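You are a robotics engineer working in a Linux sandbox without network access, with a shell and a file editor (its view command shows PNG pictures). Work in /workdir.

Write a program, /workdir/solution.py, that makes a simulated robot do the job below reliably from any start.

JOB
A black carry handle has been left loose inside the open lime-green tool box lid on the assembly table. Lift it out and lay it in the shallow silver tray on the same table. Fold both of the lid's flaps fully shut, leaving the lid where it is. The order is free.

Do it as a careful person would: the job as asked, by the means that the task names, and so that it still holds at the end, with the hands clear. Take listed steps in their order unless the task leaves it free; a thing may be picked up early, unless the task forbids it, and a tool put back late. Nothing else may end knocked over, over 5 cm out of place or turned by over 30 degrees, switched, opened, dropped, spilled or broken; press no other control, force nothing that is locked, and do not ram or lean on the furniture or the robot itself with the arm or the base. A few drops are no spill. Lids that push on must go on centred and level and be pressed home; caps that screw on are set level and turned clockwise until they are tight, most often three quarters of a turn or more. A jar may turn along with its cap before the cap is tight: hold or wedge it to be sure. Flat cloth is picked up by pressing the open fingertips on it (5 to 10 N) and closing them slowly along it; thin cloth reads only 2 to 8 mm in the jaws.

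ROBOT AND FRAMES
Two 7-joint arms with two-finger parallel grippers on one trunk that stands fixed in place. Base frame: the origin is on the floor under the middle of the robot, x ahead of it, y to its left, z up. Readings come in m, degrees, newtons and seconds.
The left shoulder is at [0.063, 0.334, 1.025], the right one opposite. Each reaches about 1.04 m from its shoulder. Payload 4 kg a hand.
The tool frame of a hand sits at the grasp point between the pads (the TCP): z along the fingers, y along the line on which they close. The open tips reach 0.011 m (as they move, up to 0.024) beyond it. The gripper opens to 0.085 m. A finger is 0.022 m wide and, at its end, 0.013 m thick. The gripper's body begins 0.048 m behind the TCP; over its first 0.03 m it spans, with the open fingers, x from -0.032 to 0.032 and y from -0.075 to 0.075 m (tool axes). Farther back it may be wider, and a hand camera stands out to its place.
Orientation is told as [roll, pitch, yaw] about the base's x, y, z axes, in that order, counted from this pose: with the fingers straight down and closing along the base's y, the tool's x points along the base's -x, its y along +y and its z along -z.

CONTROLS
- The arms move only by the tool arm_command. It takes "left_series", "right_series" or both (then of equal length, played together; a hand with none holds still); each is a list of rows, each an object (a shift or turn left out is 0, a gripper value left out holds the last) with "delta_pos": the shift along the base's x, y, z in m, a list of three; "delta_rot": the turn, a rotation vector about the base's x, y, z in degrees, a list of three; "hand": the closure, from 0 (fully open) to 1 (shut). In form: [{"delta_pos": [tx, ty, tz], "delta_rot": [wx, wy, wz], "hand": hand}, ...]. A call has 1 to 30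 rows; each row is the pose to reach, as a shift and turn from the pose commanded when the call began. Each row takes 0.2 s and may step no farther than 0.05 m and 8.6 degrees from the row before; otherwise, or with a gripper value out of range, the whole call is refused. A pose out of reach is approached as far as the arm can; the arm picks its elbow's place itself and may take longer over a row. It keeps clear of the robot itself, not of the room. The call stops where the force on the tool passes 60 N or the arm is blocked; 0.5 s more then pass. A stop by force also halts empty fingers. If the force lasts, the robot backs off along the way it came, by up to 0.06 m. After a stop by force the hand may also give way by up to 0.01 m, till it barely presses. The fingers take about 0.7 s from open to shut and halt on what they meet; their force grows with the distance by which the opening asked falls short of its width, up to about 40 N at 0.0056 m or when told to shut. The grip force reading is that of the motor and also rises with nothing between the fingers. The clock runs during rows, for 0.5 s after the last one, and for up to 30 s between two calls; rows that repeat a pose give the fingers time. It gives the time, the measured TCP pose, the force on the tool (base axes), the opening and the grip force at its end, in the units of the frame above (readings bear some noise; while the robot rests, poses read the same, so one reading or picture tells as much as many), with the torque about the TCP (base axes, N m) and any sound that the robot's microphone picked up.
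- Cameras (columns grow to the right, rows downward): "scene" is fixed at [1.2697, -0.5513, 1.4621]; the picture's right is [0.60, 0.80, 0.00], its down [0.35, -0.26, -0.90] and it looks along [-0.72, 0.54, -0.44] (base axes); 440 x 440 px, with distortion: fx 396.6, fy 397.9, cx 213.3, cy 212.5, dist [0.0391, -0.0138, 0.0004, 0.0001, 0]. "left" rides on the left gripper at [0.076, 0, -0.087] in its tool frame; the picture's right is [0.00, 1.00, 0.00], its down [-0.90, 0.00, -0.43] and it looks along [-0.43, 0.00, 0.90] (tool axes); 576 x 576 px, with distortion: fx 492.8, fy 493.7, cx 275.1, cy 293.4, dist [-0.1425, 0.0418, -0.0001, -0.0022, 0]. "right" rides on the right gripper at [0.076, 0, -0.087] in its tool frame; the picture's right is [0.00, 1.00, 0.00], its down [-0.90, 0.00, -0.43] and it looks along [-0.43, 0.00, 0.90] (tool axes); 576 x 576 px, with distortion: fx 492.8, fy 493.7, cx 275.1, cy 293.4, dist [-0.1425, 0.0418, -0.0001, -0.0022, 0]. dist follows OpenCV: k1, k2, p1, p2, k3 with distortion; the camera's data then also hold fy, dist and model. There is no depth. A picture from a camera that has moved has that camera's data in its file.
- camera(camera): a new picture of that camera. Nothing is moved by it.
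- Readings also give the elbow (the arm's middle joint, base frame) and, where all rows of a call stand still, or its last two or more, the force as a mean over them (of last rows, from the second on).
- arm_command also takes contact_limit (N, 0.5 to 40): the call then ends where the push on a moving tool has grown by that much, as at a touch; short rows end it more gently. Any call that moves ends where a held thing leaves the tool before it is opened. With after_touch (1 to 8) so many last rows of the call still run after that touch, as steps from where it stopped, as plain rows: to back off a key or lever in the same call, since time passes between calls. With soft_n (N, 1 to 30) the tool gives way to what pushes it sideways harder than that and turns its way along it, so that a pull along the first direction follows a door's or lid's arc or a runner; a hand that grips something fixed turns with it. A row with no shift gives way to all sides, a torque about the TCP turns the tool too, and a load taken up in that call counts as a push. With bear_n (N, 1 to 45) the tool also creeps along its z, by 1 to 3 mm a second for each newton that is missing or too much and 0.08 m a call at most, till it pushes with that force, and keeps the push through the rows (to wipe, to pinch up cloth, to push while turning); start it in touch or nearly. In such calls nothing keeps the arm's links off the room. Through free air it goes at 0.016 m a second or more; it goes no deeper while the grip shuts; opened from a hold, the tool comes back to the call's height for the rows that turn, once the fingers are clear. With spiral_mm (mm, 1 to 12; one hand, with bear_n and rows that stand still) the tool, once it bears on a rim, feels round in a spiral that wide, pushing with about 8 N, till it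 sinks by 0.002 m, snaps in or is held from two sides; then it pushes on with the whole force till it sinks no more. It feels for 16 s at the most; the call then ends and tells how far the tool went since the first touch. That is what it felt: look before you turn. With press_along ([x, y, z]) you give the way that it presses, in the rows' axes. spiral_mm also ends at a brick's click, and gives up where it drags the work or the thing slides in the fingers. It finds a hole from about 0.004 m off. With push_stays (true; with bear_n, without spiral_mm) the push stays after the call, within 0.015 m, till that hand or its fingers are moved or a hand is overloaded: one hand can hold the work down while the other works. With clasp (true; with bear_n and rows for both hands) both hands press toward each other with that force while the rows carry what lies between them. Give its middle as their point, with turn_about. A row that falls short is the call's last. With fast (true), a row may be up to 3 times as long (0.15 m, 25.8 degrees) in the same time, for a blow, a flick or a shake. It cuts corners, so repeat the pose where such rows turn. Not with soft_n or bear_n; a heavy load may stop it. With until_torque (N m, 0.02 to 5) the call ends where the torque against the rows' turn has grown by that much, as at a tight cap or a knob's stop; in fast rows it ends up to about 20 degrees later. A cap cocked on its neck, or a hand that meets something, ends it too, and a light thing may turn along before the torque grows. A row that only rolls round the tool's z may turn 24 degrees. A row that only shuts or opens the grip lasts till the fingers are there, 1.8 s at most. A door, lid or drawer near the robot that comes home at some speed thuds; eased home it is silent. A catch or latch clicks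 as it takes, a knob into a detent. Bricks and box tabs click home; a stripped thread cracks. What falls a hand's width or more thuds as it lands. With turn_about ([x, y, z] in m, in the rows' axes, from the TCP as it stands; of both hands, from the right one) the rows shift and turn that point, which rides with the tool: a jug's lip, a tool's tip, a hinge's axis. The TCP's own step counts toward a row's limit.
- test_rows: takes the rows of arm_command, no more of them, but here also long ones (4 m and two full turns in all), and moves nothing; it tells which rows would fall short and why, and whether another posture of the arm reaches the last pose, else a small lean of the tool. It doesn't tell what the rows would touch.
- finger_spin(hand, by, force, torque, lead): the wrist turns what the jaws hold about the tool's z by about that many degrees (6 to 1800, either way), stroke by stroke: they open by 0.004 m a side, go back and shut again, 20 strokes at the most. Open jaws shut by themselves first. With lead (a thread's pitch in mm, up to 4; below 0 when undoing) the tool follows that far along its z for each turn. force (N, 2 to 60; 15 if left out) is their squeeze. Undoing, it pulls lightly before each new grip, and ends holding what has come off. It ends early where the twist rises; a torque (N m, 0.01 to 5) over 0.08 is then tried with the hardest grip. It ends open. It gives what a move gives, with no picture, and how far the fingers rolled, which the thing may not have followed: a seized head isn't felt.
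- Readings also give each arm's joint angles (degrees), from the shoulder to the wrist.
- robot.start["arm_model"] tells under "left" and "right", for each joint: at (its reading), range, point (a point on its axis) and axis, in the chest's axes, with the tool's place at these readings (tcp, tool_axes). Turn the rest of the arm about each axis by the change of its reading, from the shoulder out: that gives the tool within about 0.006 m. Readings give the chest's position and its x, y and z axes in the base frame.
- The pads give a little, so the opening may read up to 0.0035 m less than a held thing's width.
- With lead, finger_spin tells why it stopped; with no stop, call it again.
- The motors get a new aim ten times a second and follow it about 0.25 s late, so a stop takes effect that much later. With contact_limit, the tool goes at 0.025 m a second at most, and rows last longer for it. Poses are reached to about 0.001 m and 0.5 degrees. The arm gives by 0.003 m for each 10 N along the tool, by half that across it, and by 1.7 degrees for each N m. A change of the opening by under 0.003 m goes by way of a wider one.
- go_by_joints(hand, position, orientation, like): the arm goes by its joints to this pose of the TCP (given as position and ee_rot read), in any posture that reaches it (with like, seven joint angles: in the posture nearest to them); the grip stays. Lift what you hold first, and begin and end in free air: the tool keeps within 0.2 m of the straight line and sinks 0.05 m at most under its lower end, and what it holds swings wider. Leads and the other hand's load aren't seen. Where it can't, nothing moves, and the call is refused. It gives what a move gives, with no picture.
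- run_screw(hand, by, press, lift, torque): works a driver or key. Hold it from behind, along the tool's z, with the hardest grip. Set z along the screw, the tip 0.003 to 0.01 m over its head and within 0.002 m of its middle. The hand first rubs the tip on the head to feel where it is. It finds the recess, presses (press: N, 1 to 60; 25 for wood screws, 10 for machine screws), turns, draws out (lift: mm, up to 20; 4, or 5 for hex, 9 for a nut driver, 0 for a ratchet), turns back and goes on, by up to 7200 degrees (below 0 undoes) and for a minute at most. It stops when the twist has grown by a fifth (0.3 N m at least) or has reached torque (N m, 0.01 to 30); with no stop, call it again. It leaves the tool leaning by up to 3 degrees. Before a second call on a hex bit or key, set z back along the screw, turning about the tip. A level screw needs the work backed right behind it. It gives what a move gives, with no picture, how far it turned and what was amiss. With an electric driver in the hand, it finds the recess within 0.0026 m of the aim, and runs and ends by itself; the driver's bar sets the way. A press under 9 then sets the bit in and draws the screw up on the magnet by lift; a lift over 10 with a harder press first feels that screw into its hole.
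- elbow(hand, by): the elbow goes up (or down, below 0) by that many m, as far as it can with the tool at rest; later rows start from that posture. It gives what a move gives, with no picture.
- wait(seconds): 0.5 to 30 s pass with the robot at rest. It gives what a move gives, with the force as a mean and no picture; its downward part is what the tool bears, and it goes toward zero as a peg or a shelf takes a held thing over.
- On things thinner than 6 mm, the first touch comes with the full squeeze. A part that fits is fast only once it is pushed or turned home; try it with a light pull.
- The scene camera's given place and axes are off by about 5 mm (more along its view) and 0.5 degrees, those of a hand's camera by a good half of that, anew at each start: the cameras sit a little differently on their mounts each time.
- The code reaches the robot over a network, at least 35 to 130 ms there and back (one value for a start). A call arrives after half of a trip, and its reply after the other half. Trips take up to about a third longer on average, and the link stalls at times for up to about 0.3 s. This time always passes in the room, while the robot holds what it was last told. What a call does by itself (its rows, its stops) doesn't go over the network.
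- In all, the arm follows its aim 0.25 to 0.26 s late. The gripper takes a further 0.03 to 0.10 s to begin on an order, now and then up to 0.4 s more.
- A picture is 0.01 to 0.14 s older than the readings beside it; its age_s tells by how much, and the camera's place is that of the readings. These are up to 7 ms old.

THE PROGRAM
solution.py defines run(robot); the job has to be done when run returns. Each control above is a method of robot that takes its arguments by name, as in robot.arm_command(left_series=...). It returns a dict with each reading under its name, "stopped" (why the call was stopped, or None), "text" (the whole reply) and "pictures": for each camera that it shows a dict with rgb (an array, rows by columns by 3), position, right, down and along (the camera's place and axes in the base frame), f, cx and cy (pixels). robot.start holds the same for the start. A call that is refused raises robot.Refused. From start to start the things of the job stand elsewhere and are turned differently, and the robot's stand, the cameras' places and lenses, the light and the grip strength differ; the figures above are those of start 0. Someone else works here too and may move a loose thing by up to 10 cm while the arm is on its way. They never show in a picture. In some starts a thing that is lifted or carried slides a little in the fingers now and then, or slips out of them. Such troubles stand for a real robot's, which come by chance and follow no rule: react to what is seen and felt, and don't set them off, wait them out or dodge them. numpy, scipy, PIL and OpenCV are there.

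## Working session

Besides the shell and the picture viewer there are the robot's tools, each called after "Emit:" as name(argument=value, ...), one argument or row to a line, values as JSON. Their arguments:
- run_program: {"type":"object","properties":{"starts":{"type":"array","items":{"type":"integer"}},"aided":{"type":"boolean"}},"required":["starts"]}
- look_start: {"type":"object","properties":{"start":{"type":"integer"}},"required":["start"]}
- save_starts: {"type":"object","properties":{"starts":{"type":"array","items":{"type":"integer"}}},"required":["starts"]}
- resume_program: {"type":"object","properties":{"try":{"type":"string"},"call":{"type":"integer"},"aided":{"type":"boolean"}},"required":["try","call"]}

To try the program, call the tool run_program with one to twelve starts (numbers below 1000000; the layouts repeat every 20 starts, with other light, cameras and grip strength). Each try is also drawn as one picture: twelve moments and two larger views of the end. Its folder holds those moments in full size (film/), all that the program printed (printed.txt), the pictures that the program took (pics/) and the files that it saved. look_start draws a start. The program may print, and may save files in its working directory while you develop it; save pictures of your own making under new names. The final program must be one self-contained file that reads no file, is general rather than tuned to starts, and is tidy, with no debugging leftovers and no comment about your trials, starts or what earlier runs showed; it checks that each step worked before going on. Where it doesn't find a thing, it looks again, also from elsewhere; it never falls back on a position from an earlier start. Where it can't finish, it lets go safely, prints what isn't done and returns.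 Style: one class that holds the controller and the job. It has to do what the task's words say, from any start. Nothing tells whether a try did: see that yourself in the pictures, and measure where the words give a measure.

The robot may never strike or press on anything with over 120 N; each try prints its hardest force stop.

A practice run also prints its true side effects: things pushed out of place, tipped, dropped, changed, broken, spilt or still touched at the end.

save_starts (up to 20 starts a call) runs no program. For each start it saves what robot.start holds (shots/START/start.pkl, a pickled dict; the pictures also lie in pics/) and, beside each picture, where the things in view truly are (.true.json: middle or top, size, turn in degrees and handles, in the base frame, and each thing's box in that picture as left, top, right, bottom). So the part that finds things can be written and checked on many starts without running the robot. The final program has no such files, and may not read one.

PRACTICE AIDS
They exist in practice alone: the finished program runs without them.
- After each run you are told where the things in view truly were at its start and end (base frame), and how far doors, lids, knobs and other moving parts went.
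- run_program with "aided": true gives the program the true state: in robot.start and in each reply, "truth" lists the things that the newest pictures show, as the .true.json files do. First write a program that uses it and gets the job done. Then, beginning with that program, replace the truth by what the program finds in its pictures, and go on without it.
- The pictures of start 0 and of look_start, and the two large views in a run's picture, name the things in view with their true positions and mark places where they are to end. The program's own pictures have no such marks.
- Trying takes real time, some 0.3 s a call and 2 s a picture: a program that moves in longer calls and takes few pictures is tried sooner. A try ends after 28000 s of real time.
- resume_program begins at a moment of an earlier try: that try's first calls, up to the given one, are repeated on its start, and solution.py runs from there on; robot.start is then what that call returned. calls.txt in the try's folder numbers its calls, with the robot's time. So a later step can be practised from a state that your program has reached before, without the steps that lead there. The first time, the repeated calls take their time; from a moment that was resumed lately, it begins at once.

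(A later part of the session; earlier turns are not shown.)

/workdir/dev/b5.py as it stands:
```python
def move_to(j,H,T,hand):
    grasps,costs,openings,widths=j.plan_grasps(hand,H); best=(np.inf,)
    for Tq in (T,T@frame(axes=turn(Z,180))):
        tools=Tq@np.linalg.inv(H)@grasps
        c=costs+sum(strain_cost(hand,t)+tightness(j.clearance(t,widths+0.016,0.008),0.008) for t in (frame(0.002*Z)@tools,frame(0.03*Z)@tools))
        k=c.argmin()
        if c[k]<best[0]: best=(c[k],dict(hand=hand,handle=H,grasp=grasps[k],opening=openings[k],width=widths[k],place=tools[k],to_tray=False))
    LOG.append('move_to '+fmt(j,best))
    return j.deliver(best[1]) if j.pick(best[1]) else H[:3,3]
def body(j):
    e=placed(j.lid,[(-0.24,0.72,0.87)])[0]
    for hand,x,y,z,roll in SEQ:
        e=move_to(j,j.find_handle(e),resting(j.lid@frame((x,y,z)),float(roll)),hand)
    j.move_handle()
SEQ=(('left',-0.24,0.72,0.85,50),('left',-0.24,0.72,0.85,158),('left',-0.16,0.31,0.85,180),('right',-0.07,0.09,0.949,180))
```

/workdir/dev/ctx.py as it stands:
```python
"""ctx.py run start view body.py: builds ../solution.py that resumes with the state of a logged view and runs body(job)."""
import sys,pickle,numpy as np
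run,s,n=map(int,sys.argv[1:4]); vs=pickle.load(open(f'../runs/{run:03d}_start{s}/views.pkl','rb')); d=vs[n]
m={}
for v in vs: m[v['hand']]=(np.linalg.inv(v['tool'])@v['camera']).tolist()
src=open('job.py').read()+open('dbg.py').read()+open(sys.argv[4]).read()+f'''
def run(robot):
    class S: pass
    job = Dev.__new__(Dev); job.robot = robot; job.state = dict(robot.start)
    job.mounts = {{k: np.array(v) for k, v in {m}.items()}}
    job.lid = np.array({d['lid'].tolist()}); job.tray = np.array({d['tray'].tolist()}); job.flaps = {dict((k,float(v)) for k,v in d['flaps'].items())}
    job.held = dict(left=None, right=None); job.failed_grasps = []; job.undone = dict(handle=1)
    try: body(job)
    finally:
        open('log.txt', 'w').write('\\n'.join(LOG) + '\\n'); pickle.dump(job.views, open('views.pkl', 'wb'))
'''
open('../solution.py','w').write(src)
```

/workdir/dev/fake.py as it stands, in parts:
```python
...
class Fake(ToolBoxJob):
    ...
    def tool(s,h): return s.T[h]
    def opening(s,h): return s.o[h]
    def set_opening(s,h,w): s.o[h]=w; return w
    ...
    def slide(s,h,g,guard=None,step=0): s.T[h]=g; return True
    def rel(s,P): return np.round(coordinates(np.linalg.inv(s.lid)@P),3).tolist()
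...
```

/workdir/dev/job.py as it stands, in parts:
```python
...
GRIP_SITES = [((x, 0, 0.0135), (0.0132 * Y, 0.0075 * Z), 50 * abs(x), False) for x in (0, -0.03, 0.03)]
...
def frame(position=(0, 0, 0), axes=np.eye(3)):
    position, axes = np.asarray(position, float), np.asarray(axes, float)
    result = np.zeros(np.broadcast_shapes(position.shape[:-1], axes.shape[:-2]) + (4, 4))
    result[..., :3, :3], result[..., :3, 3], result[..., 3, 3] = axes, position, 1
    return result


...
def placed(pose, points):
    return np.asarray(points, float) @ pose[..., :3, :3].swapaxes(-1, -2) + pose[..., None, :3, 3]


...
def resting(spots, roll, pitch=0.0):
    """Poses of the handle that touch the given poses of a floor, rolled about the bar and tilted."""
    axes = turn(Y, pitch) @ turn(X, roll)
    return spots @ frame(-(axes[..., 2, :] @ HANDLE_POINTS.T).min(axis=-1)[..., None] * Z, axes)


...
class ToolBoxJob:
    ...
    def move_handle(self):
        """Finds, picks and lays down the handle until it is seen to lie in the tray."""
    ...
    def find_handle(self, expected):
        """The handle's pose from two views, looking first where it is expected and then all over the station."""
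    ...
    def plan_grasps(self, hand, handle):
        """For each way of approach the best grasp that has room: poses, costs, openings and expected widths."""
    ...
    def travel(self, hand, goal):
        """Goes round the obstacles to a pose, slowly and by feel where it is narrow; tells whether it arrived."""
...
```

```bash
cd /workdir/dev && cat >> b5.py <<'E'
def body(j):
    e=placed(j.lid,[(-0.24,0.72,0.87)])[0]
    H=j.find_handle(e); j.deliver0=j.deliver
    def drop(plan):
        j.travel('left',plan['place']); j.held['left']=None; j.set_opening('left',0.05); j.slide('left',j.tool('left')@frame(-0.04*Z)); return e
    j.deliver=drop
    move_to(j,H,resting(j.lid@frame((-0.24,0.72,0.858)),168.),'left'); j.deliver=j.deliver0
    for hand,x,y,z,roll in SEQ[2:]:
        e=move_to(j,j.find_handle(e),resting(j.lid@frame((x,y,z)),float(roll)),hand)
    j.move_handle()
E
cat > t30.py <<'E'
from fake import *
LOG=[]; fmt=lambda j,b: str(b[0])
exec(open('b5.py').read())
j=Fake(11); j.pick=lambda p:print(j.rel(p['grasp']),j.rel(p['place']))
R=lambda x,y,z,r: resting(j.lid@frame((x,y,z)),float(r))
for a,b,h in ((R(-.24,.72,.85,90),R(-.24,.72,.858,168),'left'),(R(-.24,.72,.85,180),R(-.16,.31,.85,180),'left'),(R(-.16,.31,.85,180),R(-.07,.09,.949,180),'right')):
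    try: move_to(j,a,b,h)
    except IndexError: pass
    print(LOG[-1])
E
python3 t30.py; python3 ctx.py 29 11 4 b5.py; tail -5 ../runs/029_start11/calls.txt
```

```text
move_to inf
[-0.24, 0.72, 0.881, 0.0, 0.0, -0.0] [-0.16, 0.31, 0.881, 0.0, 0.0, -0.0]
move_to 2.5750000000000197
move_to inf
72 176.9 s arm_command
73 178.1 s arm_command
74 178.2 s camera
75 184.0 s arm_command
76 184.1 s camera
```

```bash
cd /workdir/dev && sed -i 's/0.858)),168./0.875)),165./; s/0.09,0.949,180/0.085,0.955,180/' b5.py && sed -i 's/.858,168/.875,165/; s/.09,.949/.085,.955/' t30.py && python3 t30.py; python3 ctx.py 29 11 4 b5.py
```

```text
move_to inf
[-0.24, 0.72, 0.881, 0.0, 0.0, -0.0] [-0.16, 0.31, 0.881, 0.0, 0.0, -0.0]
move_to 2.5750000000000197
move_to inf
```

```bash
cd /workdir/dev && cat > t31.py <<'E'
from fake import *
j=Fake(11)
R=lambda x,y,z,r: resting(j.lid@frame((x,y,z)),float(r))
for H,h in ((R(-.24,.72,.85,90),'left'),(R(-.16,.31,.85,180),'right'),(R(-.07,.085,.949,180),'right')):
    g,c,o,w=j.plan_grasps(h,H); C=np.array([j.rel(x) for x in g]); print(len(g))
    for k in np.argsort(c)[:4].tolist()+[C[:,5].argmin(),C[:,5].argmax()]: print('  ',C[k].round(3),round(c[k],1))
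E
python3 t31.py
```

```text
523
   [-0.24   0.706  0.884  0.     0.    -0.   ] 0.1
   [-0.24   0.708  0.883  0.     0.    -4.   ] 0.3
   [-0.24   0.705  0.883  0.     0.     4.   ] 0.3
   [-0.237  0.706  0.885  0.     8.    -0.   ] 0.3
   [ -0.322   0.743   0.885 -67.021  -4.346 -30.676] 16.8
   [  -0.165    0.722    0.881 -111.114   -7.556   29.368] 18.4
106
   [-0.16   0.31   0.881  0.     0.    -0.   ] 3.7
   [-0.16   0.308  0.879  0.     0.     4.   ] 4.2
   [-0.133  0.31   0.881  0.    -8.    -0.   ] 4.4
   [-0.163  0.308  0.88   0.    -8.     4.   ] 4.9
   [-0.133  0.31   0.88   0.    -8.    -4.   ] 8.9
   [-0.235  0.307  0.892  0.    30.    24.   ] 16.1
105
   [-1.4900e-01  8.2000e-02  1.0000e+00 -8.9442e+01 -3.9610e+00  8.0190e+00] 8.3
   [-1.5000e-01  8.2000e-02  1.0010e+00 -8.8879e+01 -7.9220e+00  8.0780e+00] 8.3
   [-1.48e-01  8.20e-02  9.99e-01 -9.00e+01  0.00e+00  8.00e+00] 8.4
   [ 6.0000e-03  8.2000e-02  9.9000e-01 -8.4936e+01 -1.5197e+01  1.8676e+01] 8.4
   [-1.460e-01  8.500e-02  1.004e+00 -9.000e+01  4.000e+00 -0.000e+00] 15.5
   [-7.0000e-03  7.2000e-02  9.9700e-01 -6.0956e+01 -4.0059e+01  4.0789e+01] 22.2
```

```bash
cd /workdir/dev && sed -i 's/for Tq in (T,T@frame(axes=turn(Z,180))):/for Tq in [frame(T[:3,3],turn(Z,a)@T[:3,:3]) for a in range(0,360,30 if T[1,3]>0.3 else 180)]:/' b5.py && sed -i "s/('left',-0.16,0.31,0.85,180),('right',-0.07,0.085,0.955,180)/('left',-0.07,0.075,0.953,180)/" b5.py && sed -i "s/(R(-.24,.72,.85,180),R(-.16,.31,.85,180),'left')/(R(-.24,.72,.85,180),R(-.07,.075,.953,180),'left')/" t30.py && python3 t30.py; python3 ctx.py 29 11 4 b5.py
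```

```text
[-0.24, 0.715, 0.888, 0.0, 0.0, -20.0] [-0.261, 0.732, 0.9, -135.188, -45.187, -35.53]
move_to 4.9995411957827995
move_to inf
move_to inf
```

```bash
cd /workdir/dev && cat >> b5.py <<'E'
def body(j):
    e=placed(j.lid,[(-0.24,0.72,0.87)])[0]
    H=j.find_handle(e); deliver=j.deliver; S=GRIP_SITES[:]
    def drop(plan):
        h=plan['hand']; j.travel(h,plan['place']); j.held[h]=None; j.set_opening(h,j.opening(h)+0.008); j.slide(h,j.tool(h)@frame(-0.04*Z)); return (plan['place']@np.linalg.inv(plan['grasp'])@plan['handle'])[:3,3]
    R=lambda x,y,z,r: resting(j.lid@frame((x,y,z)),float(r))
    j.deliver=drop; e=move_to(j,H,R(-0.24,0.72,0.868,165),'left'); j.deliver=deliver
    GRIP_SITES[:]=[S[4],S[7]]; e=move_to(j,j.find_handle(e),R(-0.16,0.31,0.85,180),'left'); GRIP_SITES[:]=S
    j.deliver=drop; e=move_to(j,j.find_handle(e),R(-0.07,0.07,0.972,180),'right'); j.deliver=deliver
    j.move_handle()
E
cat > t30.py <<'E'
from fake import *
LOG=[]; fmt=lambda j,b: str(b[0])
exec(open('b5.py').read())
j=Fake(11); j.pick=lambda p:print(j.rel(p['grasp']),j.rel(p['place']))
R=lambda x,y,z,r: resting(j.lid@frame((x,y,z)),float(r)); S=GRIP_SITES[:]
for a,b,h,s in [(R(-.24,.72,.85,90),R(-.24,.72,.868,165),'left',S),(R(-.24,.72,.85,180),R(-.16,.31,.85,180),'left',[S[4],S[7]])]+[(R(-.16,.31,.85,180),R(-.07,y,z,180),'right',S) for y in (.06,.07) for z in (.972,.98,.99)]:
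    GRIP_SITES[:]=s
    try: move_to(j,a,b,h)
    except IndexError: pass
    print(LOG[-1])
E
python3 t30.py; python3 ctx.py 29 11 4 b5.py
```

```text
[-0.24, 0.715, 0.888, 0.0, 0.0, -20.0] [-0.261, 0.732, 0.893, -135.188, -45.187, -35.53]
move_to 5.8415017456050835
[-0.161, 0.72, 0.894, -90.0, 0.0, -0.0] [-0.081, 0.31, 0.894, -90.0, 0.0, -0.0]
move_to 5.901150141464132
[-0.084, 0.309, 0.891, -87.715, -15.84, 8.318] [0.006, 0.059, 1.013, -87.715, -15.84, 8.318]
move_to 8.024749023727813
[-0.163, 0.308, 0.88, 0.0, -8.0, 4.0] [-0.073, 0.058, 1.01, 0.0, -8.0, 4.0]
move_to 5.763044484379743
[-0.163, 0.308, 0.88, 0.0, -8.0, 4.0] [-0.073, 0.058, 1.02, 0.0, -8.0, 4.0]
move_to 5.0279595430694615
[-0.084, 0.309, 0.891, -87.715, -15.84, 8.318] [0.006, 0.069, 1.013, -87.715, -15.84, 8.318]
move_to 8.093328394327953
[-0.084, 0.309, 0.891, 92.285, -15.84, 8.318] [0.006, 0.069, 1.021, 92.285, -15.84, 8.318]
move_to 7.904950425098277
[-0.084, 0.309, 0.891, 92.285, -15.84, 8.318] [0.006, 0.069, 1.031, 92.285, -15.84, 8.318]
move_to 8.078762784871587
```

Emit:
resume_program(
  try="029_start11",
  call=72,
  aided=true,
)

```text
start 11: the program crashed; ended at 209 s after 13 calls; force stops 0; side effects: none; picture: runs/030_start11/film.png
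truly, at the start (base frame, m): carry handle middle [0.69, -0.155, 0.97], turned -90.0 degrees; weighing tray top [0.735, 0.584, 0.854], turned 175.0 degrees; left flap of lid number one middle [0.753, -0.105, 1.03], turned to 91.0 degrees (shut 0.0, open 98.0); right flap of lid number one middle [0.753, -0.353, 1.03], turned to 88.0 degrees (shut 0.0, open 98.0); right closing rod middle [0.598, -0.393, 0.981], turned to -0.0 degrees (shut 0.0, open 80.0); left closing rod middle [0.598, -0.067, 0.981], turned to -0.0 degrees (shut 0.0, open 80.0); tool box lid number one middle [0.752, -0.229, 0.967], turned -90.0 degrees
truly, at the end (base frame, m): carry handle middle [0.472, 0.541, 0.864], turned 90.0 degrees; weighing tray top [0.735, 0.584, 0.854], turned 175.0 degrees; left flap of lid number one middle [0.753, -0.105, 1.03], turned to 91.0 degrees (shut 0.0, open 98.0); right flap of lid number one middle [0.753, -0.353, 1.03], turned to 88.0 degrees (shut 0.0, open 98.0); right closing rod middle [0.598, -0.393, 0.981], turned to -0.0 degrees (shut 0.0, open 80.0); right press ram middle [0.728, 0.264, 0.948], slid to 0.0 (shut 0.0, open 0.05); weighing tray middle [0.735, 0.584, 0.858], turned 175.0 degrees; left closing rod middle [0.598, -0.067, 0.981], turned to -0.0 degrees (shut 0.0, open 80.0); left press ram middle [0.745, 0.73, 0.95], slid to 0.0 (shut 0.0, open 0.05); tool box lid number one middle [0.752, -0.229, 0.967], turned -90.0 degrees
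truly, parts that move: left flap of lid number one turns from 0 (shut) to 98 (open) degrees: 91 at the start, 91 to 91 on the way, 91 at the end; right flap of lid number one turns from 0 (shut) to 98 (open) degrees: 88 at the start, 88 to 88 on the way, 88 at the end; right closing rod turns from 0 (shut) to 80 (open) degrees: -0 at the start, -0 to -0 on the way, -0 at the end; left closing rod turns from 0 (shut) to 80 (open) degrees: -0 at the start, -0 to -0 on the way, -0 at the end; right press ram slides from 0 (shut) to 50 (open) mm: 0 at the start, 0 to 0 on the way, 0 at the end; left press ram slides from 0 (shut) to 50 (open) mm: 0 at the start, 0 to 0 on the way, 0 at the end
Traceback (most recent call last):
  File "solution.py", line 1191, in run
    try: body(job)
         ~~~~^^^^^
  File "solution.py", line 1181, in body
    GRIP_SITES[:]=[S[4],S[7]]; e=move_to(j,j.find_handle(e),R(-0.16,0.31,0.85,180),'left'); GRIP_SITES[:]=S
                                 ~~~~~~~^^^^^^^^^^^^^^^^^^^^^^^^^^^^^^^^^^^^^^^^^^^^^^^^^^
  File "solution.py", line 1154, in move_to
    k=c.argmin()
ValueError: attempt to get argmin of an empty sequence
```

```bash
cd /workdir && ./lg 030 11; grep "set_opening\|confirm" runs/030_start11/log.txt | cut -c1-150
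```

```text
#5 v2 find_handle -> P[-0.2401,0.7242,0.8633,90.2,0,-0.1] q=0.68 TRUE [-0.2407,0.7244,0.864] yaw 90.0 tilt 94
move_to (5.986,{hand=left grasp=T[-0.24,0.719,0.887,0,0,-20] o=0.046 w=0.022 place=T[-0.261,0.732,0.893,-135,-45,-35] to_tray=False})
#8 v3 confirm_handle q=0.01 TRUE [-0.2717,0.7624,0.864] yaw 90.0 tilt 94
#8 v3 pick -> False 
#13 v5 find_handle -> P[-0.2779,0.7701,0.8635,89.8,0,-0.3] q=0.74 TRUE [-0.2787,0.7704,0.864] yaw 90.0 tilt 94
#8 v3 confirm_handle -> None q=0.01 TRUE [-0.2717, 0.7624, 0.864] yaw 90.0 tilt 94 [0s]
```

```bash
cd /workdir/dev && cat >> b5.py <<'E'
def body(j):
    j.e=placed(j.lid,[(-0.27,0.76,0.87)])[0]
    deliver=j.deliver; S=GRIP_SITES[:]
    def drop(plan):
        h=plan['hand']; j.travel(h,plan['place']); j.held[h]=None; j.set_opening(h,j.opening(h)+0.008); j.slide(h,j.tool(h)@frame(-0.04*Z)); return (plan['place']@np.linalg.inv(plan['grasp'])@plan['handle'])[:3,3]
    R=lambda x,y,z,r: resting(j.lid@frame((x,y,z)),float(r))
    for _ in range(8):
        H=j.find_handle(j.e); y=H[1,3]-j.lid[1,3]
        if y<0.12: break
        if H[2,2]>-0.9: j.deliver=drop; j.e=move_to(j,H,R(-0.24,0.72,0.868,165 if H[2,2]<0.5 else 55),'left')
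        elif y>0.45: GRIP_SITES[:]=[S[4],S[7]]; j.e=move_to(j,H,R(-0.16,0.31,0.85,180),'left')
        else: j.deliver=drop; j.e=move_to(j,H,R(-0.07,0.075,0.972,180),'right')
        GRIP_SITES[:]=S; j.deliver=deliver
    j.move_handle()
E
python3 ctx.py 29 11 4 b5.py
```

```text
(no output)
```

Emit:
resume_program(
  try="030_start11",
  call=81,
  aided=true,
)

```text
start 11: the program crashed; ended at 421 s after 85 calls; force stops 0; side effects: none; picture: runs/031_start11/film.png
truly, at the start (base frame, m): carry handle middle [0.69, -0.155, 0.97], turned -90.0 degrees; weighing tray top [0.735, 0.584, 0.854], turned 175.0 degrees; left flap of lid number one middle [0.753, -0.105, 1.03], turned to 91.0 degrees (shut 0.0, open 98.0); right flap of lid number one middle [0.753, -0.353, 1.03], turned to 88.0 degrees (shut 0.0, open 98.0); right closing rod middle [0.598, -0.393, 0.981], turned to -0.0 degrees (shut 0.0, open 80.0); left closing rod middle [0.598, -0.067, 0.981], turned to -0.0 degrees (shut 0.0, open 80.0); tool box lid number one middle [0.752, -0.229, 0.967], turned -90.0 degrees
truly, at the end (base frame, m): carry handle middle [0.472, 0.54, 0.864], turned 90.0 degrees; weighing tray top [0.735, 0.584, 0.854], turned 175.0 degrees; left flap of lid number one middle [0.753, -0.105, 1.03], turned to 91.0 degrees (shut 0.0, open 98.0); right flap of lid number one middle [0.753, -0.353, 1.03], turned to 88.0 degrees (shut 0.0, open 98.0); right closing rod middle [0.598, -0.393, 0.981], turned to -0.0 degrees (shut 0.0, open 80.0); left closing rod middle [0.598, -0.067, 0.981], turned to -0.0 degrees (shut 0.0, open 80.0); tool box lid number one middle [0.752, -0.229, 0.967], turned -90.0 degrees
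truly, parts that move: left flap of lid number one turns from 0 (shut) to 98 (open) degrees: 91 at the start, 91 to 91 on the way, 91 at the end; right flap of lid number one turns from 0 (shut) to 98 (open) degrees: 88 at the start, 88 to 88 on the way, 88 at the end; right closing rod turns from 0 (shut) to 80 (open) degrees: -0 at the start, -0 to -0 on the way, -0 at the end; left closing rod turns from 0 (shut) to 80 (open) degrees: -0 at the start, -0 to -0 on the way, -0 at the end; right press ram slides from 0 (shut) to 50 (open) mm: 0 at the start, 0 to 0 on the way, 0 at the end; left press ram slides from 0 (shut) to 50 (open) mm: 0 at the start, 0 to 0 on the way, 0 at the end
Traceback (most recent call last):
  File "solution.py", line 1205, in run
    try: body(job)
         ~~~~^^^^^
  File "solution.py", line 1197, in body
    j.move_handle()
    ~~~~~~~~~~~~~^^
  File "solution.py", line 425, in move_handle
    handle = self.find_handle(expected)
  File "solution.py", line 1116, in g
    t = time.process_time(); r = f(self, *a, **k)
                                 ~^^^^^^^^^^^^^^^
  File "solution.py", line 770, in find_handle
    first = self.look_at(hand, target, 0.32)
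  File "solution.py", line 1116, in g
    t = time.process_time(); r = f(self, *a, **k)
                                 ~^^^^^^^^^^^^^^^
  File "solution.py", line 661, in look_at
    tools = frame(eyes, sights @ turn(Y, aims) @ turn(X, -10.0 * loaded)) @ np.linalg.inv(self.mounts[hand])
                                                                                          ~~~~~~~~~~~^^^^^^
KeyError: 'right'
```

```bash
cd /workdir && ./lg 031 11; grep "set_opening\|confirm" runs/031_start11/log.txt | cut -c1-150
```

```text
#5 v2 find_handle -> P[-0.2778,0.7699,0.8635,90.0,-0.1,-0.3] q=0.68 TRUE [-0.2787,0.7704,0.864] yaw 90.0 tilt 94
move_to (5.834,{hand=left grasp=T[-0.278,0.765,0.888,0,0,-20] o=0.046 w=0.022 place=T[-0.261,0.732,0.893,-135,-45,-36] to_tray=False})
#12 v4 travel(left,T[-0.261,0.732,0.893,-135,-45,-36]) -> False 
#19 v6 find_handle -> P[-0.2777,0.7701,0.8635,89.8,0,-0.2] q=0.78 TRUE [-0.2787,0.7704,0.864] yaw 90.0 tilt 94
move_to (5.810,{hand=left grasp=T[-0.278,0.765,0.888,0,0,-20] o=0.046 w=0.022 place=T[-0.261,0.732,0.893,-135,-45,-36] to_tray=False})
#26 v8 travel(left,T[-0.261,0.732,0.893,-135,-45,-36]) -> False 
#33 v10 find_handle -> P[-0.2776,0.7701,0.8635,89.8,0,0.1] q=0.75 TRUE [-0.2787,0.7704,0.864] yaw 90.0 tilt 94
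move_to (5.811,{hand=left grasp=T[-0.278,0.765,0.888,0,0,-20] o=0.046 w=0.022 place=T[-0.261,0.732,0.893,-135,-45,-36] to_tray=False})
#40 v12 travel(left,T[-0.261,0.732,0.893,-135,-45,-36]) -> False 
#47 v14 find_handle -> P[-0.2778,0.7695,0.8635,89.8,0,0.1] q=0.75 TRUE [-0.2787,0.7694,0.864] yaw 90.0 tilt 94
move_to (5.796,{hand=left grasp=T[-0.278,0.765,0.888,0,0,-20] o=0.046 w=0.022 place=T[-0.261,0.732,0.893,-135,-45,-36] to_tray=False})
#54 v16 travel(left,T[-0.261,0.732,0.893,-135,-45,-36]) -> False 
#61 v18 find_handle -> P[-0.2781,0.7693,0.8635,89.8,0,-0.0] q=0.73 TRUE [-0.2787,0.7694,0.864] yaw 90.0 tilt 94
move_to (5.794,{hand=left grasp=T[-0.278,0.765,0.888,0,0,-20] o=0.046 w=0.022 place=T[-0.261,0.732,0.893,-135,-45,-36] to_tray=False})
   #63 t=352.6 left stop=None ['left hand out of reach,approached as far as the arm can: row 12 (row 12: joint 1 at its end (1 is at the shoulder); short by 0.01 m and 5.0 degrees)'] T[-0.28
#63 v18 travel(left,T[-0.278,0.782,0.935,0,0,-20]) -> False 
#63 v18 pick -> False 
#68 v20 find_handle -> P[-0.2781,0.7693,0.8636,90.1,0.0,0.0] q=0.67 TRUE [-0.2787,0.7694,0.864] yaw 90.0 tilt 94
move_to (7.289,{hand=left grasp=T[-0.308,0.765,0.888,0,0,-20] o=0.046 w=0.022 place=T[-0.246,0.758,0.893,-135,-45,-35] to_tray=False})
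   #70 t=374.2 left stop=None ['left hand out of reach,approached as far as the arm can: row 12 (row 12: joint 1 at its end (1 is at the shoulder); short by 0.009 m and 4.0 degrees)'] T[-0.3
#70 v20 travel(left,T[-0.308,0.782,0.935,0,0,-20]) -> False 
#70 v20 pick -> False 
#75 v22 find_handle -> P[-0.2781,0.769,0.8636,90.1,0,0.1] q=0.70 TRUE [-0.2787,0.7694,0.864] yaw 90.0 tilt 94
move_to (7.281,{hand=left grasp=T[-0.248,0.764,0.888,0,0,-20] o=0.046 w=0.022 place=T[-0.276,0.706,0.893,-135,-45,-35] to_tray=False})
   #77 t=395.8 left stop=None ['left hand out of reach,approached as far as the arm can: row 12 (row 12: joint 1 at its end (1 is at the shoulder); short by 0.012 m and 5.0 degrees)'] T[-0.2
#77 v22 travel(left,T[-0.248,0.781,0.935,0,0,-20]) -> False 
#77 v22 pick -> False 
#82 v24 find_handle -> P[-0.2779,0.769,0.8636,90.1,0.1,0.1] q=0.69 TRUE [-0.2787,0.7694,0.864] yaw 90.0 tilt 94
move_to (8.152,{hand=left grasp=T[-0.274,0.765,0.888,0,8,-20] o=0.046 w=0.022 place=T[-0.264,0.729,0.894,-129,-50,-27] to_tray=False})
   #84 t=417.6 left stop=None ['left hand out of reach,approached as far as the arm can: row 13 (row 13: joint 1 at its end (1 is at the shoulder); short by 0.005 m and 2.0 degrees)'] T[-0.2
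#84 v24 travel(left,T[-0.267,0.782,0.935,0,8,-20]) -> False 
#84 v24 pick -> False 
#8 v3 confirm_handle -> P[-0.2783, 0.77, 0.8637, 90.1, -0.2, -0.2] q=0.77 TRUE [-0.2787, 0.7704, 0.864] yaw 90.0 tilt 94 [0s]
#11 v4 confirm_handle -> P[-0.2789, 0.7697, 0.8641, 90.2, -0.6, 0.1] q=0.61 TRUE [-0.2787, 0.7704, 0.864] yaw 90.0 tilt 94 [0s]
#12 v4 set_opening(left,0) -> 0.021  [0s]
#22 v7 confirm_handle -> P[-0.2784, 0.7696, 0.8637, 89.9, -0.2, -0.1] q=0.74 TRUE [-0.2787, 0.7704, 0.864] yaw 90.0 tilt 94 [0s]
#25 v8 confirm_handle -> P[-0.2786, 0.7694, 0.8641, 90.0, -0.6, 0.2] q=0.62 TRUE [-0.2787, 0.7704, 0.864] yaw 90.0 tilt 94 [0s]
#26 v8 set_opening(left,0) -> 0.021  [0s]
#36 v11 confirm_handle -> P[-0.2783, 0.7695, 0.8637, 89.9, -0.1, 0.3] q=0.71 TRUE [-0.2787, 0.7704, 0.864] yaw 90.0 tilt 94 [0s]
#39 v12 confirm_handle -> P[-0.2786, 0.7696, 0.8641, 89.9, -0.5, 0.4] q=0.59 TRUE [-0.2787, 0.7704, 0.864] yaw 90.0 tilt 94 [0s]
#40 v12 set_opening(left,0) -> 0.022  [0s]
#50 v15 confirm_handle -> P[-0.2784, 0.7689, 0.8637, 89.9, -0.2, 0.1] q=0.75 TRUE [-0.2787, 0.7694, 0.864] yaw 90.0 tilt 94 [0s]
#53 v16 confirm_handle -> P[-0.2788, 0.7688, 0.8641, 90.0, -0.5, 0.5] q=0.60 TRUE [-0.2787, 0.7694, 0.864] yaw 90.0 tilt 94 [0s]
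#54 v16 set_opening(left,0) -> 0.021  [0s]
```

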